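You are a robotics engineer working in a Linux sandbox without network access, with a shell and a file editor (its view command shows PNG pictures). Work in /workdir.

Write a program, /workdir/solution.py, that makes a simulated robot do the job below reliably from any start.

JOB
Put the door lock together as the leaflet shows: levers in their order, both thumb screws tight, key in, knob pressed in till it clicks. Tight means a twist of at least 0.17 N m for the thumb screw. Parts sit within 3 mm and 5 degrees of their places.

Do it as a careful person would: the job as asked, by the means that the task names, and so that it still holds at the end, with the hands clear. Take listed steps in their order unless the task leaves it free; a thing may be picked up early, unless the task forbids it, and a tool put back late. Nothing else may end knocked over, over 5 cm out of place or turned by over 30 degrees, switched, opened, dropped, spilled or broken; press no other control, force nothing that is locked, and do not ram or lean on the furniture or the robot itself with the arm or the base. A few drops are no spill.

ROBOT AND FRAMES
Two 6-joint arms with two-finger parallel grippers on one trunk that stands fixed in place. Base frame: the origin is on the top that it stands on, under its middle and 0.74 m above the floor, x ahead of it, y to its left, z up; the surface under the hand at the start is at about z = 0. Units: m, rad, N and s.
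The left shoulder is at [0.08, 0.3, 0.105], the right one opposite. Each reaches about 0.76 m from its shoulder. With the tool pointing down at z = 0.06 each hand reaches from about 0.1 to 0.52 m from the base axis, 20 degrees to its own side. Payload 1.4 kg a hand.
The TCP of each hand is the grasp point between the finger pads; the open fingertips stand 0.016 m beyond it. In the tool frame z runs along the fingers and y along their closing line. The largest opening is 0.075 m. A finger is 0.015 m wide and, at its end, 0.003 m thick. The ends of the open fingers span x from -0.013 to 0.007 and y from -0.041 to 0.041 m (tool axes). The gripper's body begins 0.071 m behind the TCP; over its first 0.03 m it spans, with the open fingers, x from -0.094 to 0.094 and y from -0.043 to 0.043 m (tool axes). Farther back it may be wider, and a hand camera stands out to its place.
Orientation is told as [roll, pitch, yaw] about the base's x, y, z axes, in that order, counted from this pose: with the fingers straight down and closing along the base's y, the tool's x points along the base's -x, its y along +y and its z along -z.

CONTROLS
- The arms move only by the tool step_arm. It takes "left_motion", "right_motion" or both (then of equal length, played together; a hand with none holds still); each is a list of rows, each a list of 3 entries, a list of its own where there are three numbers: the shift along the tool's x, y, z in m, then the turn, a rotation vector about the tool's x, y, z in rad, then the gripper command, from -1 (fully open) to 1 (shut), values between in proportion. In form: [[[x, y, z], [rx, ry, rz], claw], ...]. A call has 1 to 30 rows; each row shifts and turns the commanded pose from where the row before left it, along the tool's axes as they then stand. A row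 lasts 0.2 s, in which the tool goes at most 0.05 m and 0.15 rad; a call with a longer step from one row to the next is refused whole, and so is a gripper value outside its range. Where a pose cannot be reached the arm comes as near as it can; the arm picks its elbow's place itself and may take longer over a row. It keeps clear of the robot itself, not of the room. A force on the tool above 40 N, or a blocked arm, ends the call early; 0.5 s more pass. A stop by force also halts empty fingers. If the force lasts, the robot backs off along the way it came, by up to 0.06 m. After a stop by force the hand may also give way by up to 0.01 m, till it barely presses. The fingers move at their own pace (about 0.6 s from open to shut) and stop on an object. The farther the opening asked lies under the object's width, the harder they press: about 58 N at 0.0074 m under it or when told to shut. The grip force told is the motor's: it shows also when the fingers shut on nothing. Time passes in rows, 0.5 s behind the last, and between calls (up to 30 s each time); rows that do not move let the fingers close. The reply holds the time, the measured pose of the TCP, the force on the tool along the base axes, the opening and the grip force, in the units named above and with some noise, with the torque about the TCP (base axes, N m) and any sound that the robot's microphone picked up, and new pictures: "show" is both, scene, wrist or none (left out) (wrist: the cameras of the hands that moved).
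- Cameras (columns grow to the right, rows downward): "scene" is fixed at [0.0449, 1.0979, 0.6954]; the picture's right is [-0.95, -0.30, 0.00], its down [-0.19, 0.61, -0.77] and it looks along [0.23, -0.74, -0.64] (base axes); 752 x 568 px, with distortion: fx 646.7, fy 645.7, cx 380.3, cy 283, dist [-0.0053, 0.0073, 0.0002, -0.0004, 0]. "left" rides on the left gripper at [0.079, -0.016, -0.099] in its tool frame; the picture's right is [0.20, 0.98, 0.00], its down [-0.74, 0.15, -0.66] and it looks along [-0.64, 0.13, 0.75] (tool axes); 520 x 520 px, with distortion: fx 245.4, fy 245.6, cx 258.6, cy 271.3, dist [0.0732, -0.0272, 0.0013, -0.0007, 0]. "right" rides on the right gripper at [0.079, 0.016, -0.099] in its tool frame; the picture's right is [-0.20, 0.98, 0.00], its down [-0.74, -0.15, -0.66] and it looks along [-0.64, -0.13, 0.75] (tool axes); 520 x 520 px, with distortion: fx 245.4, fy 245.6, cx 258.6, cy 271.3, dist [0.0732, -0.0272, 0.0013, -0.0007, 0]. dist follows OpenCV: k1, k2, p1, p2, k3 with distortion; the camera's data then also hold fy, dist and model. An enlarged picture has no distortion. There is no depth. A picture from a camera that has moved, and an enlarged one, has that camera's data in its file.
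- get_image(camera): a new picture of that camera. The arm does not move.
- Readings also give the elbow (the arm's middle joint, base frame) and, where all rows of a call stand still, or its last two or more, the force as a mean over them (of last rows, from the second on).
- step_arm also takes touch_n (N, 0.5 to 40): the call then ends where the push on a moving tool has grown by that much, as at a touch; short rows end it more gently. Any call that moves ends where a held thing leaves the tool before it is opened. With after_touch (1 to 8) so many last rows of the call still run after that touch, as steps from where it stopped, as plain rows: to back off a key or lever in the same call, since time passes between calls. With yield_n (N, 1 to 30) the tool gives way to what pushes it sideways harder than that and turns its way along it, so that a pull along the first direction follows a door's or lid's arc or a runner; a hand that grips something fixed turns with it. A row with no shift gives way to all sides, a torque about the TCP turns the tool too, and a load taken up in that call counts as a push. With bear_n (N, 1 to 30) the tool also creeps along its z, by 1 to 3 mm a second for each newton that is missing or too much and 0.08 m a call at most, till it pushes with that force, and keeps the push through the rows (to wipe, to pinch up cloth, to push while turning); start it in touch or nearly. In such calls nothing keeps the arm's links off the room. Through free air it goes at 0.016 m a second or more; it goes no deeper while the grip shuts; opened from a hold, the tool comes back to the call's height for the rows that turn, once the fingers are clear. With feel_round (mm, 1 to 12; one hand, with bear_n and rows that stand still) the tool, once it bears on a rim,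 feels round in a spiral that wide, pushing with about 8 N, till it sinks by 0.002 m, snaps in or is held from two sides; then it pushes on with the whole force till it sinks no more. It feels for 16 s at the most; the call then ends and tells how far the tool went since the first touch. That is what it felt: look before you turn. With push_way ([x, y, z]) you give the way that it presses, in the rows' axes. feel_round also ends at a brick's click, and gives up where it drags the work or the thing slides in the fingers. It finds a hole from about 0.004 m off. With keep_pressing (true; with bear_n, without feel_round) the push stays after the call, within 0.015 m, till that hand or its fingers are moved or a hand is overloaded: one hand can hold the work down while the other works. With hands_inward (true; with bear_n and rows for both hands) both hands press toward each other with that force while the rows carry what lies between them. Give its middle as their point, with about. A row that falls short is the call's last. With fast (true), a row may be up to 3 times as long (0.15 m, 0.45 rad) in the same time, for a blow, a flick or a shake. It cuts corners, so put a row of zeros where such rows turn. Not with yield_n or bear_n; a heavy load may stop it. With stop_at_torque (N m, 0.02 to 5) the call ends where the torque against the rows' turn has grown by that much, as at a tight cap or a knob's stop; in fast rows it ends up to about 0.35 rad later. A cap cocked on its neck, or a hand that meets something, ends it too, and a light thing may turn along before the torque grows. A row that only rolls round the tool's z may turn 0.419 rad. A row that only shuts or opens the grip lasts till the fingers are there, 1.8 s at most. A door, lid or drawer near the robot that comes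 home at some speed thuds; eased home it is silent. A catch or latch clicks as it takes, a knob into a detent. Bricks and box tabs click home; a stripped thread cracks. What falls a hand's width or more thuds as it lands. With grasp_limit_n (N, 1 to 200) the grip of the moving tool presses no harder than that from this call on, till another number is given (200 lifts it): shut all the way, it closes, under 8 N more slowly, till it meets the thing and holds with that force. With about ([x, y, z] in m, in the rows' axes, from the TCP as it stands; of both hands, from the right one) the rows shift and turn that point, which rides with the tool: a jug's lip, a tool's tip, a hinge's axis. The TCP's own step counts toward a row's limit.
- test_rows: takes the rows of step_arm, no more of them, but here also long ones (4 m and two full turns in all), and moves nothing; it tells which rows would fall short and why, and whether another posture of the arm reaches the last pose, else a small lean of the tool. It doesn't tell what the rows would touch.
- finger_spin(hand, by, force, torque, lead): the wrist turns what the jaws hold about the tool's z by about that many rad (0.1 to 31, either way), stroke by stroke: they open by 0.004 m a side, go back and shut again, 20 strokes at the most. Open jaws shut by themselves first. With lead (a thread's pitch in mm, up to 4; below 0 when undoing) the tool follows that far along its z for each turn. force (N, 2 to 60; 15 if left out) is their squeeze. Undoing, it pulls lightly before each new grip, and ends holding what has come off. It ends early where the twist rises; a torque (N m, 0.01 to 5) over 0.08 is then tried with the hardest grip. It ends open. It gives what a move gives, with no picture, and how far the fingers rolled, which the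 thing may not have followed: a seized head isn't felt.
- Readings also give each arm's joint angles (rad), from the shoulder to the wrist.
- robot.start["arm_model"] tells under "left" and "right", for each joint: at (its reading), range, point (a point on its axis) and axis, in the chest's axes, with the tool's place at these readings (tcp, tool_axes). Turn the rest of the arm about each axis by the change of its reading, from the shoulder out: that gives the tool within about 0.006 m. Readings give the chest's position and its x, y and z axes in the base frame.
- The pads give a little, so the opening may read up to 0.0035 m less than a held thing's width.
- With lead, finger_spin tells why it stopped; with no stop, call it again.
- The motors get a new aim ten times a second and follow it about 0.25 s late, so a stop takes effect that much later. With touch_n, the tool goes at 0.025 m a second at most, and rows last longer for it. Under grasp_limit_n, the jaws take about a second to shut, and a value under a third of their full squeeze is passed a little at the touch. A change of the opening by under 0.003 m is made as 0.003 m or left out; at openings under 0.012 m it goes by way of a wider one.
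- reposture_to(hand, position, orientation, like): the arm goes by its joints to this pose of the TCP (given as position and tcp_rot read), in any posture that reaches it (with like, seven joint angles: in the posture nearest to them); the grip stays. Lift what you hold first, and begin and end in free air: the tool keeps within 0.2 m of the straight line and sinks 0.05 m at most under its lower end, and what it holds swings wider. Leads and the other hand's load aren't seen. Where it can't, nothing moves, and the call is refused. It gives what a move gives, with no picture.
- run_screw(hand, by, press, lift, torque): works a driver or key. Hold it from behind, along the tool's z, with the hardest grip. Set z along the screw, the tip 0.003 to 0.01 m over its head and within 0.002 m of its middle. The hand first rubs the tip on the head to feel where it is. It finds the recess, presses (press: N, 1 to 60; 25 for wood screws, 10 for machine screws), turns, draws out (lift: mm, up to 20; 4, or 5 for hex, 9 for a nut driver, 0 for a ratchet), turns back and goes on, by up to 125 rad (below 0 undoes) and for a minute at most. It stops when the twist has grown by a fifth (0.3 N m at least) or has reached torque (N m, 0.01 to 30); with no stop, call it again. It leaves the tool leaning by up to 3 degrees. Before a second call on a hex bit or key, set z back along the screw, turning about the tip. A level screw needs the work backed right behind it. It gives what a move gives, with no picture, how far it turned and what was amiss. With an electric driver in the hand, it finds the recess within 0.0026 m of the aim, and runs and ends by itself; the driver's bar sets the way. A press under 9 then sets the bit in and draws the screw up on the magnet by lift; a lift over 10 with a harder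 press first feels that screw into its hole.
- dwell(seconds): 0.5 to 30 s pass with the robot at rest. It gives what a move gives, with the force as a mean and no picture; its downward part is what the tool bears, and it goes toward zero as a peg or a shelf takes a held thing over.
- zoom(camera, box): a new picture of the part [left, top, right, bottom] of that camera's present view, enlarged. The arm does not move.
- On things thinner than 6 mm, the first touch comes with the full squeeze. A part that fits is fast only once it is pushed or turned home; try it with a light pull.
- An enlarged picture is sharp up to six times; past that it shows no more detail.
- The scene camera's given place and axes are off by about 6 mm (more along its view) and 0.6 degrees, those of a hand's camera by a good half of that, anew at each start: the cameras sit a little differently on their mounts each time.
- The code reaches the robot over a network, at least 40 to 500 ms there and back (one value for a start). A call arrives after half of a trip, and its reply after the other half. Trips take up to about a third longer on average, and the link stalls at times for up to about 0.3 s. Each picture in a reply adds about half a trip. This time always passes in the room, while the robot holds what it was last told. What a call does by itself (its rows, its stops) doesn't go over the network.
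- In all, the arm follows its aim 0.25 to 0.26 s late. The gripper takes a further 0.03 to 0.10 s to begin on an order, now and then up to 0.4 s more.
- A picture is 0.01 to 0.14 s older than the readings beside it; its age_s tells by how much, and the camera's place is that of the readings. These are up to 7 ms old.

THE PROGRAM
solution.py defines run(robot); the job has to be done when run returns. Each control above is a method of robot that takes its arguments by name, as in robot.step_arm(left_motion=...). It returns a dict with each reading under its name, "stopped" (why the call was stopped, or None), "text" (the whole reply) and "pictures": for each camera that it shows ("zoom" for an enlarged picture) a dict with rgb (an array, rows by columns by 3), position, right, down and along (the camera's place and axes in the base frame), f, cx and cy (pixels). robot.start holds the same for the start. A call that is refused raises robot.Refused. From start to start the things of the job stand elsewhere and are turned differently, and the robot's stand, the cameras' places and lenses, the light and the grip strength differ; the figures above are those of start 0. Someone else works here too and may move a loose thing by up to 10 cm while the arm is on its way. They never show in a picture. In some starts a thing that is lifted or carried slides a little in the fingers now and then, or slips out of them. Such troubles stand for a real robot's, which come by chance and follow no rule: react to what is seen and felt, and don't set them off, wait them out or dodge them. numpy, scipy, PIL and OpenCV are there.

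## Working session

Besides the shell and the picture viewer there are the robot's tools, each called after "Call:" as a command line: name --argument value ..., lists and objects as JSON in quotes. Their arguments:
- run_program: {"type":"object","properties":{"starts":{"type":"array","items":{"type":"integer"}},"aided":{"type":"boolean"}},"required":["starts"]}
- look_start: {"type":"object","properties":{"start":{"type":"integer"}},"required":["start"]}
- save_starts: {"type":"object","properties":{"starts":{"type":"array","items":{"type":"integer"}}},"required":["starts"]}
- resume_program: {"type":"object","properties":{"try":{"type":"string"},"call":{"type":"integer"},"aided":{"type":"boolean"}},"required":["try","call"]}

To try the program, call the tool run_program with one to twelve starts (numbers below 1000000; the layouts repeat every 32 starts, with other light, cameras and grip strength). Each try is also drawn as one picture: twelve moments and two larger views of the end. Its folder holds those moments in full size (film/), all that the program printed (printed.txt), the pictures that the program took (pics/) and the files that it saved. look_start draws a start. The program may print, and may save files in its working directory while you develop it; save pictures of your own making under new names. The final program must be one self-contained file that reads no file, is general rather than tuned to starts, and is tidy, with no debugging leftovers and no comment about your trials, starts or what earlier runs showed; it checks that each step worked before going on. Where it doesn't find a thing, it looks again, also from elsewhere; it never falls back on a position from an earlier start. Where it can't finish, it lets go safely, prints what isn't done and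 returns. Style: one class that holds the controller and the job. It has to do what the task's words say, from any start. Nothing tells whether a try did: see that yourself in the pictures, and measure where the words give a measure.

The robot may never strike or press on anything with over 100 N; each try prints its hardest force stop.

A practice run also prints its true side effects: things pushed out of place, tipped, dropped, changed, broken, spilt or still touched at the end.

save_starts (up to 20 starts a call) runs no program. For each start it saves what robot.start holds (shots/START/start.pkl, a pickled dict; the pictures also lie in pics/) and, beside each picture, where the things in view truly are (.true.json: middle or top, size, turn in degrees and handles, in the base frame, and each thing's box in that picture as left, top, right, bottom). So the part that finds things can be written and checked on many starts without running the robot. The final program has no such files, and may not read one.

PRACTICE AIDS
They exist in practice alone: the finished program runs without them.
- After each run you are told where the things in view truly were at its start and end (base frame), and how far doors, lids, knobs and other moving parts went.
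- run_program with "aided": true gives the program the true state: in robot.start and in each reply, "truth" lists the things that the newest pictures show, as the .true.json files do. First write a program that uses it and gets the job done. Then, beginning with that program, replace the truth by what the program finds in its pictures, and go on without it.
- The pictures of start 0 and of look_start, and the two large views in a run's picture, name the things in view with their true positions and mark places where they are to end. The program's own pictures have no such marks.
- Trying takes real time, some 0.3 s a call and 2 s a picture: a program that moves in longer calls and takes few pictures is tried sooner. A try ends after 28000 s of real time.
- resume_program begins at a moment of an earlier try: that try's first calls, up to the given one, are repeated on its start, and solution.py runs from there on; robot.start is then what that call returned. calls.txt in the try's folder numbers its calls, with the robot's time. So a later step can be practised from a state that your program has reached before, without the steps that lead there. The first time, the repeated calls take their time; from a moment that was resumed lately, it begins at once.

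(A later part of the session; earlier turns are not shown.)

```bash
cd /workdir && cat src/p3_vision.py src/p4_ctrl.py
```

```text
# ---------------------------------------------------------------- pictures

def make_view(picture):
    """A picture without distortion, its camera's pose and the strength and direction of its edges."""
    rgb, f, centre = picture['rgb'], picture['f'], np.array([picture['cx'], picture['cy']])
    if 'dist' in picture:
        lens, plain = (np.array([[f, 0, centre[0]], [0, fy, centre[1]], [0, 0, 1]]) for fy in (picture['fy'], f))
        rgb = cv2.undistort(rgb, lens, np.array(picture['dist'], float), None, plain)
    tensor = edge_tensor(rgb)
    noise = max(float(np.sqrt(np.median(tensor[..., 0] + tensor[..., 2]))), 0.002)
    axes = squared_up(np.c_[picture['right'], picture['down'], picture['along']])
    return NS(rgb=rgb, f=f, centre=centre, pose=pose(picture['position'], axes), tensor=tensor / noise ** 2, noise=noise,
              mask=np.pad(np.ones(np.array(rgb.shape[:2]) - 6, np.uint8), 3), maps={})


def edge_tensor(rgb):
    level = cv2.GaussianBlur(rgb.astype(np.float32), (0, 0), 0.7)
    local = cv2.GaussianBlur(level, (0, 0), 4) + 40
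    gx, gy = (cv2.Scharr(level, -1, *d, scale=1 / 32) / local for d in ((1, 0), (0, 1)))
    return np.dstack([(gx * gx).mean(2), (gx * gy).mean(2), (gy * gy).mean(2)])


def altered(view, **changes):
    return NS(**{**vars(view), 'maps': {}, **changes})


def px_per_mm(view, point):
    return view.f * MM / max(project(view, point)[1], 0.05)


def disc(width):
    return cv2.getStructuringElement(cv2.MORPH_ELLIPSE, (int(width) | 1,) * 2)


def sharp(view):
    """Which pixels lie on a sharp edge."""
    return (view.tensor[..., 0] + view.tensor[..., 2] > max(0.03 / view.noise, 4.5) ** 2).astype(np.uint8)


def coiled(view, point):
    """A view that shows only the patches full of fine edges, as a coil spring makes them."""
    scale = px_per_mm(view, point)
    patches = cv2.morphologyEx(cv2.morphologyEx(sharp(view), cv2.MORPH_CLOSE, disc(2.4 * scale)), cv2.MORPH_OPEN, disc(5 * scale))
    return altered(view, tensor=edge_tensor(cv2.GaussianBlur(100 + 100 * patches, (0, 0), 0.4 * scale)[..., None].repeat(3, 2)) / view.noise ** 2)


def project(view, points):
    p = carry(inv(view.pose), points)
    return view.centre + view.f * p[..., :2] / np.maximum(p[..., 2:], 1e-3), p[..., 2]


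def sight(view, pixels):
    """The directions in which the camera sees these pixels."""
    p = (np.asarray(pixels, float) - view.centre) / view.f
    return unit(np.concatenate([p, np.ones_like(p[..., :1])], -1) @ view.pose[:3, :3].T)


def ground(view, pixels, height=0.0):
    """Where the rays through these pixels meet a level."""
    rays, eye = sight(view, pixels), view.pose[:3, 3]
    return eye + rays * (height - eye[2]) / np.minimum(rays[..., 2:], -0.1)


def in_picture(view, pixels):
    x, y = np.clip(np.round(pixels), 0, np.array(view.mask.shape[::-1]) - 1).astype(int).T
    return view.mask[y, x] > 0


def edge_strength(tensor, nx, ny):
    """How surely an edge with this normal lies here, from 0 to 1, and its plain contrast."""
    across = tensor[..., 0] * nx * nx + 2 * tensor[..., 1] * nx * ny + tensor[..., 2] * ny * ny
    clear = np.sqrt(np.maximum(across - 3 * (tensor[..., 0] + tensor[..., 2] - across) - 4, 0))
    return clear / (clear + 4), np.sqrt(np.maximum(across, 0))


def edge_peaks(view, points, normals, reach):
    """For each model point, the picture's edges along its normal: px per m there, their offsets (px) and weights."""
    pixels, depth = project(view, points)
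    flat = normals @ view.pose[:3, :2]
    gain, flat, steps = view.f / depth / norm(flat), unit(flat), np.arange(-reach, reach + 1.0)
    at = (pixels[:, None] + steps[:, None] * flat[:, None]).astype(np.float32)
    sure, size = edge_strength(cv2.remap(view.tensor, at, None, cv2.INTER_LINEAR), flat[:, :1], flat[:, 1:])
    a, b, c = size[:, :-2], size[:, 1:-1], size[:, 2:]
    peak = (b >= a) & (b > c)
    return gain, steps[1:-1] + np.where(peak, 0.5 * (a - c) / np.minimum(a - 2 * b + c, -1e-9), 0), sure[:, 1:-1] * peak


def refine(view, shape, place, prior, others=(), widths=(4, 2, 1, 0.7), expected=None, most=None):
    """Fit a shape's pose to the view's edges. `prior` is the information matrix of the expected pose."""
    expected = place if expected is None else expected
    pivot = carry(expected, shape.middle)
    for width in widths:
        points, normals = outline(shape, place, view.pose[:3, 3], others, most)
        keep = in_picture(view, project(view, points)[0])
        if keep.sum() < 12:
            return NS(pose=place, score=0.0, count=0, share=0.0, info=prior, points=points)
        points, normals = points[keep], normals[keep]
        gain, offsets, weights = edge_peaks(view, points, normals, int(3 * width) + 4)
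        rows = np.c_[normals, np.cross(points - pivot, normals)] * gain[:, None]
        step, pull = np.zeros(6), twist_to(place, expected, pivot)
        for _ in range(8):
            miss = offsets - (rows @ step)[:, None]
            like = weights * np.exp(-0.5 * (miss / width) ** 2)
            trust = like / (like.sum(1, keepdims=True) + 0.15) / (2 * width) ** 2
            info = (rows.T * trust.sum(1)) @ rows + prior
            step += np.linalg.solve(info, rows.T @ (trust * miss).sum(1) + prior @ (pull - step))
        place = nudged(place, step, pivot)
    score = (weights * np.exp(-0.5 * (miss / 1.2) ** 2)).max(1)
    return NS(pose=place, score=float(score.mean()), count=len(score), share=keep.mean(), info=info, points=points)


def edge_maps(view, shrink):
    """Blurred maps of the edges in each of 12 directions, at a coarser scale."""
    if shrink not in view.maps:
        maps = []
        for a in np.arange(12, dtype=np.float32) * np.float32(np.pi / 12):
            sure = edge_strength(view.tensor, np.cos(a), np.sin(a))[0]
            sure = cv2.dilate(cv2.blur(sure, (3, 3)), np.ones((shrink | 1,) * 2))[::shrink, ::shrink]
            maps.append(cv2.GaussianBlur(sure, (0, 0), 0.7))
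        view.maps[shrink] = np.array(maps) - 0.5 * np.mean(maps, 0)
    return view.maps[shrink]


def slide(view, shape, places, reach, others=(), shrink=3, level=False):
    """Shift each pose across the picture (or along the table) to where its edges fit; gives (score, pose), best first."""
    eye, out = view.pose[:3, 3], []
    r = int(np.ceil(reach * view.f / max(project(view, carry(places[0], shape.middle))[1], 0.05) / shrink))
    padded = np.pad(edge_maps(view, shrink), ((0, 0), (2 * r, 2 * r), (2 * r, 2 * r)))
    windows = np.lib.stride_tricks.sliding_window_view(padded, (2 * r + 1, 2 * r + 1), (1, 2))
    for place in places:
        points, normals = outline(shape, place, eye, others, 500)
        cells = np.round(project(view, points)[0] / shrink).astype(int) + r
        keep = ((cells >= 0) & (cells < windows.shape[2:0:-1])).all(1)
        flat = normals[keep] @ view.pose[:3, :2]
        bins = np.round(np.arctan2(flat[:, 1], flat[:, 0]) / np.pi * 12).astype(int) % 12
        total = windows[bins, cells[keep, 1], cells[keep, 0]].sum(0) / (len(points) + 10)
        middle = carry(place, shape.middle)
        best = np.array(np.unravel_index(total.argmax(), total.shape)[::-1])
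        pixel = project(view, middle)[0] + (best - r) * shrink
        if level:
            moved = pose(ground(view, pixel, middle[2]) - middle) @ place
        else:
            moved = nudged(place, np.r_[0, 0, 0, np.cross(unit(middle - eye), sight(view, pixel))], eye)
        out.append((float(total.max()), moved))
    return sorted(out, key=lambda each: -each[0])


def hue_at(view, shape, place, others):
    """The hue (degrees) of a shape's visible skin, or None where glare or greyness hides it."""
    points = carry(place, shape.skin)
    pixels = project(view, points[in_sight(points, view.pose[:3, 3], [(shape, place), *others])])[0]
    x, y = np.round(pixels[in_picture(view, pixels)]).astype(int).T
    colours = view.rgb[y, x]
    plain = (colours.max(1) < 248) & (np.ptp(colours, axis=1) > 0.2 * colours.max(1) + 5)
    if plain.sum() < max(10, 0.2 * len(plain)):
        return None
    return 2.0 * np.median(cv2.cvtColor(colours[None, plain], cv2.COLOR_RGB2HSV)[0, :, 0])


def lying_about(shape, rests, fold, spot):
    """Poses in which a shape may lie on a spot."""
    out = []
    for rest in rests:
        points = shape.skin @ rest.T
        place = pose(spot - np.r_[(rest @ shape.middle)[:2], points[:, 2].min()], rest)
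        span = 2 * np.pi / (fold if abs(rest[2, 2]) > 0.99 else 1)
        count = max(1, int(np.ceil(span * max(norm(np.ptp(points, axis=0)[:2]), 0.045) / 0.011)))
        out.append(nudged(place, np.outer(np.arange(count) * span / count, np.eye(6)[5]), spot))
    return out


# ---------------------------------------------------------------- the robot at work

JOINTS = [0, 1, 3, 4, 5, 6]
MID = np.array([0, 0.4, 1.5, 1.2, 1.57, 0])
WRIST = np.array([0, 0, 0, 1, 1, 1])
DRAG = np.array([5, 14, 14, 10, 12, 12]) * 1e-3  # how far a moving joint trails its command
SHAKE = np.array([7, 18, 18, -13, 15, 14]) * 1e-3  # a change of command that just frees a resting joint
WIDE = 0.075
# Likely size of the arm's flaws. Per joint: offset, gain, give under weight, play; then the stand's and camera's pose.
FLAWS = np.array([[40, 30, 30, 40, 30, 50], [3, 8, 8, 10, 4, 3], [1, 20, 20, 150, 150, 10], [3, 1, 1, 1, 1.5, 1.5],
                  [30, 30, 10, 15, 25, 50], [3.5, 3.5, 3.5, 5, 5, 5]]) * 1e-3


class Stuck(Exception):
    """The job cannot go on."""


class Locksmith:
    def __init__(self, robot):
        self.robot = robot
        start = robot.start
        model = start['arm_model']['left']
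        chest = pose(start['chest position'], np.array(start['chest axes']).T)
        self.rest, self.limits = np.array(model['at'])[JOINTS], np.array(model['range'])[JOINTS]
        self.axes = unit(np.array(model['axis'])[JOINTS]) @ chest[:3, :3].T
        self.points = carry(chest, np.array(model['point'])[JOINTS])
        self.flange = chest @ pose(model['tcp'], squared_up(np.array(model['tool_axes']).T))
        self.screws = np.zeros((6, 4, 4))
        self.screws[:, :3, :3] = np.cross(np.eye(3), self.axes[:, None])
        self.screws[:, :3, 3] = np.cross(self.points, self.axes)
        self.stand, self.flaws, self.sightings = pose((0, 0, TABLE)), np.zeros((6, 6)), []
        self.way, self.bias, self.opening, self.held = np.zeros(6), np.zeros(6), WIDE, None
        self.read(start)
        self.command = self.q
        self.mount = inv(self.chain(self.q)[0]) @ make_view(start['pictures']['left']).pose
        self.mount_seen = np.zeros(6), np.zeros((6, 6))
        self.fingers = [finger_shape(side) for side in (1, -1)]
        self.body = block(-95, 10, -45, 45, -101, -68)
        self.case = build(case_solids(), pitch=1.8)
        self.parts, self.things, self.fixed = lock_parts(), {}, []
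        self.bounds = {'unseen': (block(-1000, 1000, -1000, 1000, 0, 90), np.eye(4))}

    # ------------------------------------------------------------ the arm's model

    def chain(self, q):
        """The tool's pose and the joints' axes and points, as the arm itself reckons them."""
        link, axes, points = np.eye(4), [], []
        for i, screw in enumerate(self.screws):
            angle = (q[..., i] - self.rest[i])[..., None, None]
            link = link @ (np.eye(4) + np.sin(angle) * screw + (1 - np.cos(angle)) * (screw @ screw))
            axes.append(link[..., :3, :3] @ self.axes[i])
            points.append(carry(link, self.points[i]))
        return link @ self.flange, np.stack(axes, -2), np.stack(points, -2)

    def arm(self, q, way=0, flaws=None):
        """The same as they truly lie in the lock's frame, by the flaws known so far."""
        offset, gain, give, play, stand, _ = np.moveaxis(self.flaws if flaws is None else flaws, -2, 0)
        tool, axes, points = self.chain(q)
        lever = np.sum(np.cross(points - carry(tool, (-0.04, 0, -0.09))[..., None, :], Z) * axes, -1)
        tool, axes, points = self.chain(q + offset + gain * (q - MID) + give * lever + play * way)
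        stand = self.stand @ pose(stand[..., :3], turn(stand[..., 3:]))
        return stand @ tool, axes @ np.swapaxes(stand[..., :3, :3], -1, -2), carry(stand, points)

    def tool(self):
        return self.arm(self.q, self.way)[0]

    def lens(self, flaws=None):
        """The camera's true pose on the hand."""
        mount = (self.flaws if flaws is None else flaws)[..., 5, :]
        return nudged(self.mount, mount, self.mount[:3, 3])

    @staticmethod
    def jacobian(axes, points, at):
        return np.swapaxes(np.concatenate([np.cross(axes, at[..., None, :] - points), axes], -1), -1, -2)

    def solve(self, goals, seed=None, model=None, firm=1.0, margin=0.03):
        """Joint angles for tool poses and whether they reach them; with `firm` < 1 the tool's lean may give way."""
        model = model or self.arm
        if seed is None:
            _, axes, points = model(MID)
            out = carry(goals, (-0.044, 0, -0.165)) - points[0]
            heading = np.arctan2(np.sum(out * axes[1], -1), out @ np.cross(axes[1], Z))
            side = (turn(heading[..., None] * Z) @ axes[1])[..., None, :] @ goals[..., :3, :3]
            seed = MID + heading[..., None] * np.eye(6)[0] * np.sign(axes[0, 2])
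            seed[..., 5] = np.arctan2(side[..., 0, 0], side[..., 0, 1]) * -np.sign(axes[5, 2])
        low, high = self.limits[:, 0] + margin, self.limits[:, 1] - margin
        q, weight = np.clip(seed + np.zeros(goals.shape[:-2] + (6,)), low, high), np.repeat([1, 0.2 * firm], 3)
        for _ in range(16):
            tool, axes, points = model(q)
            miss = np.concatenate([(goals - tool)[..., :3, 3], turn_of(goals @ inv(tool))], -1) * weight
            if np.abs(miss).max() < 1e-6:
                break
            rates = self.jacobian(axes, points, tool[..., :3, 3]) * weight[:, None]
            for _ in range(2):
                back = np.swapaxes(rates, -1, -2)
                step = np.linalg.solve(back @ rates + 1e-5 * np.eye(6), back @ miss[..., None])[..., 0]
                rates = rates * ~((q <= low) & (step < 0) | (q >= high) & (step > 0))[..., None, :]
            q = np.clip(q + step / np.maximum(np.abs(step).max(-1, keepdims=True) / 0.4, 1), low, high)
        return q, norm(miss) < 0.3 * MM

    def calibrate(self):
        """Fit the arm's flaws to all sightings of the lock and of the fingers."""
        q, way, seen, pivot, weight = (np.array(v) for v in zip(*self.sightings[:12], *self.sightings[12:][-60:]))
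        for _ in range(3):
            trials = self.flaws + np.vstack([np.zeros(36), 1e-5 * np.eye(36)]).reshape(37, 1, 6, 6)
            miss = twist_to(self.arm(q, way, trials)[0] @ self.lens(trials), seen, pivot)
            miss = (weight @ miss[..., None])[..., 0]
            miss = (miss / np.sqrt(1 + np.sum(miss[0] ** 2, -1, keepdims=True) / 30)).reshape(37, -1)
            rates, prior = (miss[0] - miss[1:]) / 1e-5, np.diag(FLAWS.ravel() ** -2.0)
            pull = -prior @ self.flaws.ravel()
            prior[30:, 30:] += self.mount_seen[1]
            pull[30:] += self.mount_seen[1] @ (self.mount_seen[0] - self.flaws[5])
            self.flaws = self.flaws + np.linalg.solve(rates @ rates.T + prior, rates @ miss[0] + pull).reshape(6, 6)

    # ------------------------------------------------------------ moving

    def read(self, reply):
        self.reply, self.q = reply, np.array(reply['left_joint angles'])[JOINTS]
        self.gap = reply['left_finger_gap']

    def play(self, commands, **limits):
        """Send joint commands, one a row, as the steps of the tool that they stand for."""
        commands = np.clip(commands, self.limits[:, 0] + 0.002, self.limits[:, 1] - 0.002)
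        line = [self.command]
        for command in commands:
            line += list(np.linspace(line[-1], command, int(self.stride(line[-1], command) / 0.045) + 2)[1:])
        claw = 1 - 2 * self.opening / WIDE
        for first in range(0, len(line) - 1, 30):
            tools = self.chain(np.array(line[first:first + 31]))[0]
            steps = inv(tools[:-1]) @ tools[1:]
            rows = [[step[:3, 3].tolist(), spin.tolist(), claw] for step, spin in zip(steps, turn_of(steps))]
            self.read(self.robot.step_arm(left_motion=rows, **limits))
            self.command = line[first + len(rows)]
            if self.reply['stopped']:
                self.resync()
                return False
        return True

    def stride(self, a, b):
        """The length of a step between joint angles: the tool's shift, or its turn at 0.32 m a radian."""
        step = inv(self.chain(a)[0]) @ self.chain(b)[0]
        return np.maximum(norm(step[..., :3, 3]), 0.32 * norm(turn_of(step)))

    def resync(self):
        """After the robot has changed its own command, take the present pose for it."""
        self.command = self.q + self.bias

    def glide(self, path, pace, free=True, **limits):
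        """Follow joint angles at so many m a row, leading each joint by its drag. In free air, learn its sag."""
        path = np.vstack([self.q, path])
        rows = np.r_[0, np.cumsum(self.stride(path[:-1], path[1:]) / pace + 1e-9)]
        times = np.linspace(0, rows[-1], int(np.ceil(rows[-1])) + 1)
        line = np.stack([np.interp(times, rows, column) for column in path.T], 1)
        lead = np.tanh(np.diff(line, axis=0) / 0.002)
        lead = np.vstack([lead[:1], (lead[1:] + lead[:-1]) / 2, lead[-1:]])
        done = self.play(line + self.bias + DRAG * lead, **limits)
        self.way = np.where(np.abs(lead[-1]) > 0.5, np.sign(lead[-1]), self.way)
        if done and free:
            self.learn(path[-1], np.abs(lead[-1]) > 0.9)
        return done

    def learn(self, aim, moved):
        miss = aim - self.q
        self.bias = self.bias + np.where(moved, 0.35 * miss, 0) + np.sign(miss) * np.maximum(
            np.abs(miss) - np.where(moved, 0.007, 1.5 * DRAG), 0) * 0.65

    def shake(self, aim, joints=1, free=True):
        """Bring joints to rest at their aims by a dying quiver, which takes the friction out."""
        sizes = np.linspace(2.3, 1, 8) * (-1) ** np.arange(8)
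        self.play(aim + self.bias + np.outer(np.r_[sizes, 0], SHAKE * joints))
        self.way = self.way * (1 - joints)
        if free:
            self.learn(aim, np.ones(6) * joints > 0)

    def line_to(self, goal, count=6):
        """Joint angles along the straight way of the tool to a pose."""
        here = self.tool()
        way = twist_to(here, goal, here[:3, 3])
        return self.solve(nudged(here, np.outer(np.arange(1, count + 1) / count, way), here[:3, 3]), self.q, margin=0.01)[0]

    def set_fingers(self, opening, **limits):
        self.opening = float(np.clip(opening, 0, WIDE))
        self.play([self.command] * 3, **limits)

    # ------------------------------------------------------------ keeping clear

    def known(self, *skip):
        """All things (shape, pose) that are known to lie on the table."""
        return self.fixed + [thing for name, thing in self.things.items() if name not in skip]

    def room(self, points, skip=(), most=0.03):
        """How far points lie from the table and the known things, up to a limit."""
        flat = points.reshape(-1, 3)
        out, low, high = np.minimum(flat[:, 2] - TABLE, most), flat.min(0), flat.max(0)
        for shape, place in self.known(*skip) + list(self.bounds.values()):
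            middle = carry(place, shape.middle)
            if norm(np.maximum(np.maximum(low - middle, middle - high), 0)) < shape.size / 2 + most:
                out = np.minimum(out, distance(shape, carry(inv(place), flat), most))
        return out.reshape(points.shape[:-1])

    def clearance(self, q, opening, skip=(), most=0.012, load=None):
        """The least room round the hand, the wrist and a load (points in the tool's frame) at joint angles."""
        tool, axes, points = self.arm(q)
        hand = hand_points(round(opening, 3))
        wrist = np.stack([points[..., 3, :], points[..., 4, :] + 0.03 * axes[..., 4, :], points[..., 5, :]], -2)
        fine, out = hand[:, 3] < 6 * MM, self.room(wrist, skip, 0.045 + most).min(-1) - 0.045
        for some in (hand[fine], hand[~fine]):
            out = np.minimum(out, (self.room(carry(tool, some[:, :3]), skip, most + some[:, 3].max()) - some[:, 3]).min(-1))
        if load is not None:
            out = np.minimum(out, self.room(carry(tool, load), skip, most).min(-1))
        return np.minimum(out, most)

    def travel(self, goal):
        """Go to joint angles by the lowest way that keeps clear of everything."""
        ends, opening = np.array([self.q, goal]), max(self.gap, self.opening)
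        load = carry(self.held.grip, thinned(self.held.shape.skin, 5 * MM)) if self.held else None
        tools, axes, points = self.arm(ends)
        inward = unit((points[:, 0] - tools[:, :3, 3]) * (1, 1, 0))
        best = None
        for height in (-1, 0.05, 0.07, 0.09, 0.115, 0.14, 0.17, 0.21):
            for back in (0, 0.06)[:1 + (height > 0.08)]:
                rise = np.maximum(height - tools[:, 2, 3], 0)[:, None] * Z
                drawn = back * inward * (norm(points[:, 0] - tools[:, :3, 3]) > 0.3)[:, None]
                via = self.solve(pose([0.5 * rise, rise + drawn]) @ tools, ends, firm=0.2)[0]
                marks = np.array([ends[0], via[0, 0], via[1, 0], via[1, 1], via[0, 1], ends[1]])
                counts = (self.stride(marks[:-1], marks[1:]) / 0.012).astype(int) + 2
                path = np.vstack([marks[:1]] + [np.linspace(a, b, n)[1:] for a, b, n in zip(marks, marks[1:], counts)])
                room = self.clearance(path, opening, most=0.025, load=load)
                gone = np.r_[0, np.cumsum(self.stride(path[:-1], path[1:]))]
                need = np.minimum(np.minimum(room[0] + 0.15 * gone, room[-1] + 0.15 * (gone[-1] - gone)) - MM, 0.014)
                if best is None or (room - need).min() > best[0]:
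                    best = (room - need).min(), path, room, np.minimum(gone, gone[-1] - gone)
                if best[0] >= 0:
                    break
            if best[0] >= 0:
                break
        _, path, room, from_end = best
        pace = np.clip(np.minimum(0.004 + 1.3 * room, 0.012 + 0.6 * from_end), 0.005, 0.028 if self.held else 0.038)
        return self.glide(path[1:], pace[1:])
```

```bash
cd /workdir && cat src/p5_see.py; cat dev/exp_survey.py; cat dev/d.py; cat tools/mk.py; cat tools/t_id.py; cat solution.py
```

```text
    # ------------------------------------------------------------ looking

    def look(self, point, radius):
        """An enlarged picture of the hand camera round a point."""
        seen = carry(inv(self.tool() @ self.lens()), point)
        lens = self.robot.start['pictures']['left']
        size, slope = np.array(lens['rgb'].shape[1::-1]), seen[:2] / max(seen[2], 0.02)
        bend = 1 + min(slope @ slope, 1.5) * lens['dist'][0]
        half = np.clip(lens['f'] * radius / max(seen[2], 0.02), size.min() / 12, size.min() / 2)
        centre = np.clip((lens['cx'], lens['cy']) + lens['f'] * slope * bend, half, size - half)
        box = np.round(np.r_[centre - half, centre + half]).astype(int).tolist()
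        view = make_view(self.robot.zoom(camera='left', box=box)['pictures']['zoom'])
        self.q = view.q = self.solve(view.pose @ inv(self.mount), self.q, self.chain, margin=-0.1)[0]
        view.pose = self.tool() @ self.lens()
        return view

    def hand_in(self, view):
        """The fingers and the gripper's body as things (shape, pose) in a view."""
        tool = view.pose @ inv(self.lens())
        return [(finger, tool @ pose(side * self.gap / 2 * Y)) for finger, side in zip(self.fingers, (1, -1))] + [(self.body, tool)]

    def in_the_way(self, view, *skip):
        """What may hide a part in a view. The board and what is flat on it are left out."""
        things = [thing for thing in self.known(*skip) if thing[0].high[2] > 8 * MM or thing[1][2, 3]]
        if self.held and self.held.name not in skip:
            things.append((self.held.shape, view.pose @ inv(self.lens()) @ self.held.grip))
        return self.hand_in(view) + things

    def track(self, view, shape, expected, shift, angle, others):
        """The best fit of a shape near an expected pose, with doubts in mm and degrees."""
        middle, prior = carry(expected, shape.middle), spread(shift, angle)
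        ray = unit(middle - view.pose[:3, 3])
        steps = (0, -1, 1, -2, 2)[:1 + 2 * min(int(np.max(angle) * DEG * shape.size / 0.004), 2)]
        depths = (0, -1, 1)[:1 + 2 * (np.max(shift) > 3)]
        guesses = [nudged(expected, np.r_[ray * d * np.max(shift) * MM, ray * a * np.max(angle) * DEG], middle)
                   for a in steps for d in depths]
        starts = [expected] + [place for _, place in slide(view, shape, guesses, 2.5 * np.max(shift) * MM, others)[:3]]
        fits = [refine(view, shape, place, prior, others, (5, 3, 1.5), expected, 600) for place in starts]
        return refine(view, shape, max(fits, key=lambda fit: fit.score).pose, prior, others, (1.5, 1, 0.7), expected)

    def see_fingers(self):
        """Learn from the open fingers how the camera truly sits on the hand."""
        view = self.look(self.tool()[:3, 3], 0.06)
        view.pose = self.mount
        both = joined([(finger, pose(side * self.gap / 2 * Y)) for finger, side in zip(self.fingers, (1, -1))], 0 * Z, 0.1)
        starts = pose(3 * MM * np.vstack([0 * X, np.eye(3), -np.eye(3)]))
        fit = max((refine(view, both, start, spread(4, 0.3), (), (6, 4, 2, 1, 0.7), np.eye(4)) for start in starts),
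                  key=lambda fit: fit.score)
        if fit.score > 0.45:
            doubt = np.linalg.inv(spread(0.4, 0.3))
            shift = np.eye(6)
            shift[:3, 3:] = np.cross(np.eye(3), self.mount[:3, 3]).T
            self.flaws[5] = twist_to(self.mount, inv(fit.pose) @ self.mount, self.mount[:3, 3])
            self.mount_seen = self.flaws[5].copy(), np.linalg.inv(shift @ doubt @ shift.T)
        return fit.score > 0.45

    def anchor(self, view, shift=2.5, angle=1):
        """Correct the view's pose and the arm's model by the case and the board, where enough of them is in sight."""
        pivot = ground(view, np.array(view.rgb.shape[1::-1]) / 2)
        marks = joined(self.fixed, pivot, 0.2)
        others = [thing for thing in self.in_the_way(view) if not any(thing is mark for mark in self.fixed)]
        fit = self.track(view, marks, np.eye(4), shift, angle, others)
        if fit.score < 0.4 or fit.count < 300:
            return False
        fit = refine(view, marks, fit.pose, spread(20, 5), others, (1, 0.7))
        seen = inv(fit.pose) @ view.pose
        rates = self.jacobian(*self.arm(view.q)[1:], pivot)
        doubt = 6 * np.linalg.inv(fit.info) + 0.0008 ** 2 * rates @ rates.T + np.linalg.inv(spread(0.15, 0.04))
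        self.sightings.append((view.q, self.way, seen, pivot, np.linalg.inv(np.linalg.cholesky(doubt))))
        self.calibrate()
        view.pose = self.tool() @ self.lens()
        others = [thing for thing in self.in_the_way(view) if not any(thing is mark for mark in self.fixed)]
        view.pose = inv(refine(view, marks, view.pose @ inv(seen), spread(0.7, 0.2), others, (1, 0.7), np.eye(4)).pose) @ view.pose
        return True

    def vantages(self, point, reach, slopes, skip=(), aim=(27, 0)):
        """Joint angles, clear of everything, from which the camera sees a point so far up and aside; their slopes."""
        ways = [(h, s, r) for s in slopes for h in range(0, 360, 30 if s else 360) for r in range(0, 360, 30)]
        frames = Rotation.from_euler('ZXZ', np.array(ways) + (0, 180, 0), degrees=True).as_matrix()
        cameras = pose(point - reach * frames[:, :, 2], frames @ turn(-np.array([*aim, 0]) * DEG))
        q, reached = self.solve(cameras @ inv(self.lens()), margin=0.08)
        things = [thing for thing in self.known(*skip) + [v for k, v in self.bounds.items() if k != 'unseen'] if thing[0].high[2] > 0]
        reached &= [ok and in_sight(point[None] + 8 * MM * Z, eye, things)[0] for ok, eye in zip(reached, cameras[:, :3, 3])]
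        if reached.any():
            reached[reached] = self.clearance(q[reached], max(self.gap, self.opening), most=0.02) > 0.015
        return q[reached], np.array(ways)[reached, 1]

    def view_of(self, point, reach, radius, slope=28, unlike=(), skip=()):
        """Move to where the camera sees a point at about this slope, from another side than before, and look."""
        best = np.inf, None
        for stretch, aim, extra in ((1, (27, 0), 0), (0.8, (27, 0), 0.7), (1.25, (27, 0), 0.7), (1, (20, 28), 1.5), (1, (20, -28), 1.5),
                                    (0.62, (27, 0), 2.5), (1.5, (27, 0), 2.5), (1.3, (15, 30), 2.5), (1.3, (15, -30), 2.5)):
            q, slopes = self.vantages(point, reach * stretch, (0, 15, 28, 40, 52), skip, aim) if best[0] > extra + 1.5 else ((), ())
            if len(q):
                cost = 0.6 * norm((q - self.q) * (1, 1, 1, 1, 1, 0.4)) + ((slopes - slope) / 18) ** 2 + extra
                ways = unit((self.arm(q)[0] @ self.lens())[:, :3, 3] - point)
                for before in unlike:
                    cost += 4 * np.exp(-(norm(ways - unit(before.pose[:3, 3] - point)) / 0.5) ** 2)
                best = min(best, (cost.min(), q[cost.argmin()]), key=lambda each: each[0])
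        if best[1] is None:
            return None
        self.travel(best[1])
        return self.look(point, radius)

    # ------------------------------------------------------------ finding the lock and its parts

    def case_in(self, view):
        """The pose of the case in a view, tried from the darkest places on; or None."""
        rows, columns = np.mgrid[40:view.rgb.shape[0]:55, 40:view.rgb.shape[1]:55].reshape(2, -1)
        hand, spots = self.hand_in(view), ground(view, np.c_[columns, rows], 0.015)
        dark = cv2.blur(view.rgb.max(2), (41, 41))[rows, columns] + 255.0 * ~in_sight(spots, view.pose[:3, 3], hand)
        for _ in range(6):
            spot = spots[dark.argmin()]
            dark[norm(spots - spot) < 0.07] += 255
            guesses = lying_about(self.case, [np.eye(3)], 1, spot * (1, 1, 0))[0][::2]
            fits = [refine(view, self.case, place, spread(20, 4), hand, (8, 6, 4, 3, 2, 1), most=800)
                    for _, place in slide(view, self.case, guesses, 0.07, hand, shrink=6, level=True)[:5]]
            fit = max(fits, key=lambda each: each.score)
            if fit.score > 0.47 and fit.share > 0.8 and fit.count > 150:
                return fit.pose
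        return None

    def find_lock(self):
        """Find the case, take it for the frame of reference and learn the arm's flaws from several sights of it."""
        for out, heading, reach in ((0.3, -10, 0.3), (0.3, -10, 0.36), (0.3, -40, 0.3), (0.3, 20, 0.3), (0.4, -10, 0.3), (0.3, 50, 0.3)):
            view = self.view_of(self.points[0] * (1, 1, 0) + out * turn(Z * heading * DEG)[:, 0], reach, 0.2, 0)
            place = view and self.case_in(view)
            if place is not None:
                break
        else:
            raise Stuck('the lock case was not found')
        level = pose(place[:3, 3] * (1, 1, 0), turn(Z * np.arctan2(place[1, 0], place[0, 0])))
        self.stand = inv(level) @ self.stand
        self.fixed = [(shape, np.eye(4)) for shape in [self.case] + board_shapes()]
        self.bounds['leaflet'] = block(-620, -20, 0, 200, 0, 300), pose((0, 0.168, TABLE), tipped(-27, 0))
        self.bounds['shoulder'] = block(-45, 45, -45, 45, 0, 150), self.stand @ pose(self.points[0] * (1, 1, 0))
        fingers, view.pose = self.see_fingers(), inv(place) @ view.pose
        self.anchor(view)
        for reach, slopes in ((0.25, (0, 20)), (0.38, (50,)), (0.36, (35, 50)), (0.25, (20, 35)), (0.42, (50,)), (0.3, (20, 35, 50))):
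            q = self.vantages(self.case.middle, reach, slopes)[0]
            if len(q):
                apart = [norm((q - before) * (2, 1, 1, 1, 1, 0.5)) for before in [self.q] + [each[0] for each in self.sightings]]
                self.travel(q[np.min(apart, 0).argmax()])
                fingers = fingers or self.see_fingers()
                self.anchor(self.look(self.case.middle, 0.13), 8, 2.5)
        if len(self.sightings) < 3:
            raise Stuck('the lock case could not be seen well')

    def remainder(self, view, *skip):
        """A view with all blanked out that the hand and the known things account for."""
        eye, size = view.pose[:3, 3], view.rgb.shape[:2]
        scale = px_per_mm(view, ground(view, np.array(size[::-1]) / 2))
        grid = ground(view, np.mgrid[1:size[0]:4, 1:size[1]:4][::-1].reshape(2, -1).T, 0.002)
        solid = [thing for thing in self.in_the_way(view, *skip) if not any(thing is mark for mark in self.fixed)]
        free = in_sight(grid, eye, solid + [v for k, v in self.bounds.items() if k != 'unseen'])
        free &= (norm(grid - self.bounds['shoulder'][1][:3, 3]) < 0.66) & (unit(eye - grid)[:, 2] > 0.4)
        mask = cv2.resize(free.reshape(len(range(1, size[0], 4)), -1).astype(np.uint8), size[::-1])
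        mask = cv2.erode(mask, disc(3 * scale + 5)) & view.mask
        for x, y in project(view, outline(joined(self.fixed, 0 * Z, 1), np.eye(4), eye, solid)[0])[0].clip(-99, 9999):
            cv2.circle(mask, (int(x), int(y)), int(1.6 * scale + 2), 0, -1)
        return altered(view, mask=mask, tensor=view.tensor * mask[..., None], scale=scale, whole=view)

    @staticmethod
    def clusters(view):
        """The pixels of each cluster of sharp edges in a remainder that is more than a line, largest first."""
        strong, blobs = sharp(view), []
        labels = ndimage.label(cv2.dilate(strong, disc(7 * view.scale)))[0] * strong
        for label in np.flatnonzero(np.bincount(labels.ravel())[1:] > 50 * view.scale) + 1:
            tensors = view.tensor[labels == label]
            xx, xy, yy = (tensors / (tensors[:, :1] + tensors[:, 2:])).mean(0)
            blob = np.argwhere(labels == label)[:, ::-1].astype(np.float32)
            if min(cv2.minAreaRect(blob)[1]) > 6 * view.scale and np.hypot(xx - yy, 2 * xy) < 0.85:
                blobs.append(blob)
        return sorted(blobs, key=len, reverse=True)

    def judge(self, view, name, place, prior, widths):
        """Fit a part to a view (widths in mm); its merit tells how well the edges of both account for each other."""
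        shape = self.parts[name].shape
        scale = px_per_mm(view, carry(place, shape.middle))
        fit = refine(view, shape, place, prior, view.others, np.maximum(scale * np.array(widths), 0.7))
        fit.merit = fit.bulk = 0.0
        if fit.count and len(view.sharp):
            near = cKDTree(project(view, carry(fit.pose, shape.skin[::1 + len(shape.skin) // 400]))[0]).query(view.sharp)[0] < 7 * scale
            met = cKDTree(project(view, fit.points)[0]).query(view.sharp)[0] < scale + 2
            fit.merit, fit.bulk = fit.score * (fit.share * (met & near).sum() / (near.sum() + 3)) ** 0.5, met.sum() / scale
        return fit

    def triangulate(self, views, name, place):
        """Fit a part to each of some views in turn, each fit being what the next one expects."""
        prior, fits, shape = spread((8, 8, 5), 9), [], self.parts[name].shape
        for view, widths in zip([*views, views[0]], [(2.5, 1.3, 0.6)] + [(3, 1.6, 0.8, 0.4, 0.25)] * (len(views) - 1) + [(1.3, 0.6, 0.25)]):
            fits.append(self.judge(view, name, place, prior, widths))
            place, prior = fits[-1].pose, np.linalg.inv(3 * np.linalg.inv(fits[-1].info) + np.linalg.inv(spread(0.7, 0.3)))
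        afloat = max(self.room(carry(place, shape.skin), views[0].skip).min() - 2.5 * MM, 0)
        merits = np.array([fit.merit for fit in fits[1:]])
        merit = (merits.mean() + merits.min()) / 2 * np.exp(-afloat / 0.012)
        return NS(name=name, pose=place, merit=merit, worth=merit * sum(fit.bulk for fit in fits[1:]) ** 0.2, fits=fits[1:])

    def identify(self, views, spot, names):
        """Fits of the named parts to what some views show round a spot, the best first."""
        plain, found, rng = [self.remainder(view, *names) for view in views], [], np.random.default_rng(0)
        shown = {name: [coiled(view, spot) for view in plain] if name == 'spring' else plain for name in names}
        for view in {id(view): view for each in shown.values() for view in each}.values():
            view.skip, view.others, view.sharp = names, self.in_the_way(view, *names), np.argwhere(sharp(view))[::5, ::-1]
        for k, view in enumerate(plain):
            blobs = self.clusters(view)
            if not blobs:
                continue
            blob = min(blobs, key=lambda each: (norm(each - project(view, spot)[0]).min() + 12 * view.scale) / len(each) ** 0.5)
            points = ground(view, blob, spot[2])
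            middle, span = (points.min(0) + points.max(0)) / 2, norm(np.ptp(points, axis=0))
            middle[2] = 0.014 - self.room(np.r_[middle[:2], 0.012][None], names)[0]
            for name in names:
                part, turns = self.parts[name], shown[name][k:] + shown[name][:k]
                reach, shrink = min(abs(span - 0.9 * part.shape.size) / 2 + 0.014, 0.07), int(np.clip(2.6 * view.scale, 3, 8))
                starts = [place for guesses in lying_about(part.shape, part.rests, part.fold, middle) if span > 0.4 * part.shape.size
                          for _, place in slide(turns[0], part.shape, guesses, reach, view.others, shrink, level=True)[:2]]
                starts += [home for home in part.homes if norm(home[:2, 3] - spot[:2]) < 0.07]
                found += [(self.judge(turns[0], name, start, spread((10, 10, 5), 8), (3.5, 2, 1, 0.5)), name, turns) for start in starts]
        found.sort(key=lambda each: -each[0].merit * each[0].bulk ** 0.2)
        fits = sorted((self.triangulate(turns, name, fit.pose) for fit, name, turns in found[:10]), key=lambda fit: -fit.worth)
        for trial in range(24 * bool(fits)):
            best = fits[min(trial % 3 // 2, len(fits) - 1)]
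            shape, turns = self.parts[best.name].shape, shown[best.name][::(-1) ** trial]
            guesses = nudged(best.pose, rng.normal(size=(6, 6)) * (0, 0, 0.004, 0.2, 0.2, 0.003 / shape.size), carry(best.pose, shape.middle))
            start = slide(turns[0], shape, guesses, 0.008, turns[0].others, 4, level=True)[0][1]
            fits = sorted(fits + [self.triangulate(turns, best.name, start)], key=lambda fit: -fit.worth)
        return fits
import pickle,lock as L
from lock import *
def run(robot):
    s=Locksmith(robot); out=[]; truth={}
    def note(r):
        for t in r.get('truth',[]):
            if not any(np.allclose(t['centre'],u['centre'],atol=.003) for u in truth.get(t['name'],[])): truth.setdefault(t['name'],[]).append(t)
    note(robot.start); z=robot.zoom
    def zoom(**k):
        r=z(**k); note(r); s.pic=r['pictures']['zoom']; return r
    s.robot=NS(zoom=zoom,step_arm=robot.step_arm,start=robot.start)
    def keep(tag,v,**k): out.append(dict(tag=tag,pic=s.pic,q=v.q,way=s.way.copy(),pose=v.pose,gap=s.gap,anchored=True,**k))
    a=s.anchor; res=[]
    def anchor(v,*k):
        p=v.pose; ok=a(v,*k); keep(tag[0],v,thing=tag[1]); res.append('%.0f'%(norm(twist_to(p,v.pose,ground(v,(260,260)))[:3])*1e3) if ok else '-'); return ok
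    s.anchor=anchor; tag=['cal',None]
    s.find_lock(); tag[0]='survey'; res.append('|')
    for i,x in enumerate((.22,.01,-.2,-.41)):
        for y in (-.14,.1)[::(-1)**i]:
            v=s.view_of(np.array([x,y,0]),.32,.2,0)
            if v: s.anchor(v,4,1)
            else: res.append('x')
    c=truth['lock case'][0]; W=inv(pose((*c['centre'][:2],-TABLE),turn(Z*c['yaw']*DEG))); res.append('|')
    T=[t for n,ts in truth.items() for t in ts if n not in ('lock case','lock parts board','striped cloth','door lock leaflet')]
    for t in sorted(T,key=lambda t:-t['centre'][1]):
            tag[:]='close',t
            V=[]; c=carry(W,t['centre'])+np.random.randn(3)*.005*np.array([1,1,0])
            for k in range(2):
                v=s.view_of(c,.24,max(t['size'])/2+.04,unlike=V)
                if v: s.anchor(v); V.append(v); res.pop()
                else: res.append('x')
    pickle.dump(dict(start={k:v for k,v in robot.start.items()},out=out,truth=truth,W=W,stand=s.stand,flaws=s.flaws,sightings=s.sightings,mount_seen=s.mount_seen),open('survey.pkl','wb'))
    print(' '.join(res))
import sys,pickle,glob,time; sys.path.insert(0,'/workdir/dev'); sys.path.insert(0,'/workdir/tools')
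from lock import *
from mont import mont
np.set_printoptions(precision=2,suppress=True,linewidth=200)
def draw(view,items=(),others=(),scale=1,gamma=1.0,crop=None,rad=10):
    im=(255*(view.rgb[...,::-1]/255.)**gamma).astype(np.uint8)
    im=cv2.resize(im,None,fx=scale,fy=scale,interpolation=cv2.INTER_CUBIC); allp=[]
    items=list(items)
    for k,(sh,p) in enumerate(items):
        pts,_=outline(sh,p,view.pose[:3,3],list(others)+[it for j,it in enumerate(items) if j!=k and not it[0].members])
        if not len(pts): continue
        px,d=project(view,pts); px=((px+.5)*scale-.5)[d>.01]
        if k==0: allp=px
        for x,y in px:
            if abs(x)<1e4 and abs(y)<1e4: cv2.circle(im,(int(x*16),int(y*16)),rad,[(0,0,255),(0,255,0),(255,0,255),(255,255,0)][k%4],-1,cv2.LINE_AA,4)
    if crop and len(allp):
        c=(allp.min(0)+allp.max(0))/2; h=int((allp.max(0)-allp.min(0)).max()/2+crop); im=cv2.getRectSubPix(im,(2*h,2*h),tuple(c))
    return im
def ortho(view,place,xr,yr,z,res=8,grid=10,gamma=1.0):
    xs=np.arange(xr[0],xr[1],1/res); ys=np.arange(yr[1],yr[0],-1/res)
    P=np.stack([*np.meshgrid(xs,ys),np.full((len(ys),len(xs)),z)],-1)*MM
    im=cv2.remap(view.rgb[...,::-1].copy(),project(view,carry(place,P))[0].astype(np.float32),None,cv2.INTER_CUBIC)
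    im=(255*(im/255.)**gamma).astype(np.uint8); o=im.copy()
    if not grid: return im
    for x in range(int(np.ceil(xr[0]/grid))*grid,xr[1],grid):
        u=int((x-xr[0])*res); cv2.line(o,(u,0),(u,9999),(0,255,255),1); cv2.putText(im,str(x),(u+1,10),0,.4,(0,0,255),1);cv2.putText(o,str(x),(u+1,10),0,.4,(0,0,255),1)
    for y in range(int(np.ceil(yr[0]/grid))*grid,yr[1],grid):
        v=int((yr[1]-y)*res); cv2.line(o,(0,v),(9999,v),(0,255,255),1); cv2.putText(im,str(y),(0,v-1),0,.4,(0,0,255),1);cv2.putText(o,str(y),(0,v-1),0,.4,(0,0,255),1)
    return cv2.addWeighted(im,.75,o,.25,0)
def save(im,n='m'): cv2.imwrite('/workdir/view/%s.jpg'%n,im,[cv2.IMWRITE_JPEG_QUALITY,88])
def pp(p): return np.r_[p[:3,3]*1e3,np.degrees(turn_of(p))]

NAMES={'latch bolt':'latch bolt','spindle follower':'follower','coil spring':'spring','dead bolt':'dead bolt','brass lock lever':'brass lever','copper lock lever':'copper lever','blued lock lever':'blue lever','lock cover':'cover','door key':'key','thumb screw':'first screw','door knob':'knob'}
_S=[]
def smith(start):
    import copy
    s=Locksmith.__new__(Locksmith)
    import lock
    if not _S: _S.append((lock_parts(),board_shapes(),[finger_shape(1),finger_shape(-1)]))
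    a,b,c=lock.lock_parts,lock.board_shapes,lock.finger_shape
    lock.lock_parts=lambda:_S[0][0]; lock.finger_shape=lambda k:_S[0][2][k<0]
    s.__init__(NS(start=start)); lock.lock_parts,lock.finger_shape=a,c
    return s
def survey(start):
    f=sorted(glob.glob('/workdir/runs/*_start%d/survey.pkl'%start))[-1]; D=NS(**pickle.load(open(f,'rb')))
    s=smith(D.start); s.stand,s.flaws,s.sightings,s.mount_seen=D.stand,D.flaws,[x if len(x)==5 else (*x[:3],s.case.middle,x[3]) for x in D.sightings],D.mount_seen
    s.fixed=[(b,np.eye(4)) for b in [s.case]+_S[0][1]]
    s.bounds['leaflet'] = block(-620, -20, 0, 200, 0, 300), pose((0, 0.168, TABLE), tipped(-27, 0))
    s.bounds['shoulder'] = block(-45, 45, -45, 45, 0, 150), s.stand @ pose(s.points[0] * (1, 1, 0))
    D.s=s; D.views=[]
    for o in D.out:
        v=make_view(o['pic']); v.raw=v.pose; v.q=o['q']; v.way=o['way']; v.tag=o['tag']; v.thing=o.get('thing'); v.gap=o['gap']
        v.pose=o['pose'] if o['tag']=='cal' or o.get('anchored') else s.arm(v.q,v.way)[0]@s.lens(); D.views.append(v)
    D.true=[(NAMES[n],carry(D.W,t['centre']),t) for n,ts in D.truth.items() if n in NAMES for t in ts]
    return D
import glob,sys
src=''.join(open(f).read() for f in sorted(glob.glob('/workdir/src/p*.py')))
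open('/workdir/dev/lock.py','w').write(src)
if len(sys.argv)>1:
    open('/workdir/solution.py','w').write(src if sys.argv[1]=='final' else "import sys; sys.path.insert(0,'/workdir/dev')\nfrom %s import run\n"%sys.argv[1])
import os; os.environ['OMP_NUM_THREADS']=os.environ['OPENBLAS_NUM_THREADS']='1'
import sys; sys.path.insert(0,'/workdir/dev')
from d import *
from multiprocessing import Pool
cv2.setNumThreads(1)
only=[a for a in sys.argv[1:] if not a.isdigit()]
def one(st):
    D=survey(st); s=D.s; out=[]; C=[v for v in D.views if v.tag=='close']
    for V in zip(C[::2],C[1::2]):
        v=V[0]; name=NAMES[v.thing['name']]
        if only and not any(o in name for o in only): continue
        c=carry(D.W,v.thing['centre']); s.gap=v.gap; t=time.time()
        F=s.identify(V,np.r_[c[:2]+.004,.01],[n for n in s.parts if n!='second screw'])
        if not F: out.append((st,name,'NOFIT',np.hstack([draw(v) for v in V]),None)); continue
        f=F[0]; sh=s.parts[f.name].shape; d=(carry(f.pose,sh.middle)-c)*1e3
        im=np.hstack([cv2.resize(draw(v,[(sh,f.pose)],scale=2,rad=22,crop=90),(300,300),interpolation=cv2.INTER_AREA) for v in V])
        g=next((g for g in F if g.name!=f.name),NS(name='-',merit=0,worth=0)); tilt=np.degrees(np.arccos(f.pose[2,2])); dt=tilt-(v.thing['tilt'] if name!='spring' else 90)
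        dy=(np.degrees(np.arctan2(f.pose[1,0],f.pose[0,0]))-(v.thing['yaw']+90)+180)%360-180
        good=f.name==name and norm(d)<6 and abs(dt)<8 and (abs(dy)<6 or name in('spring','first screw','knob') or tilt>30)
        out.append((st,name,'ok' if good else 'BAD',im,(f.name,round(f.merit,2),g.name,round(g.merit,2),d.round(),round(dt),round(dy)),f.merit,g.worth/f.worth,d,hue_at(v,sh,f.pose,s.hand_in(v)),time.time()-t,dt))
    return out
if __name__=='__main__':
    R=sum(Pool(2).map(one,[int(a) for a in sys.argv[1:] if a.isdigit()] or [32,33,36,42,45,49,62],1),[])
    bad=[r for r in R if r[2]!='ok']
    for r in bad: print(r[:3],r[4])
    for n in NAMES.values():
        G=[r for r in R if r[1]==n and r[2]=='ok']
        if G: print(n,len(G),'merit',np.percentile([r[5] for r in G],(0,50)),'next',np.percentile([r[6] for r in G],(50,100)),'err',np.abs([r[7] for r in G]).max(0).round(1),'tilt %.0f'%max(abs(r[10]) for r in G),'hue',[r[8] and int(r[8]) for r in G] if 'lever' in n else '','t %.0f'%np.mean([r[9] for r in G]))
    show=(bad or R)[:12]; save(mont([r[3] for r in show],3,500,['%d %s'%r[:2] for r in show]))
import sys; sys.path.insert(0,'/workdir/dev')
from exp_survey import run
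```

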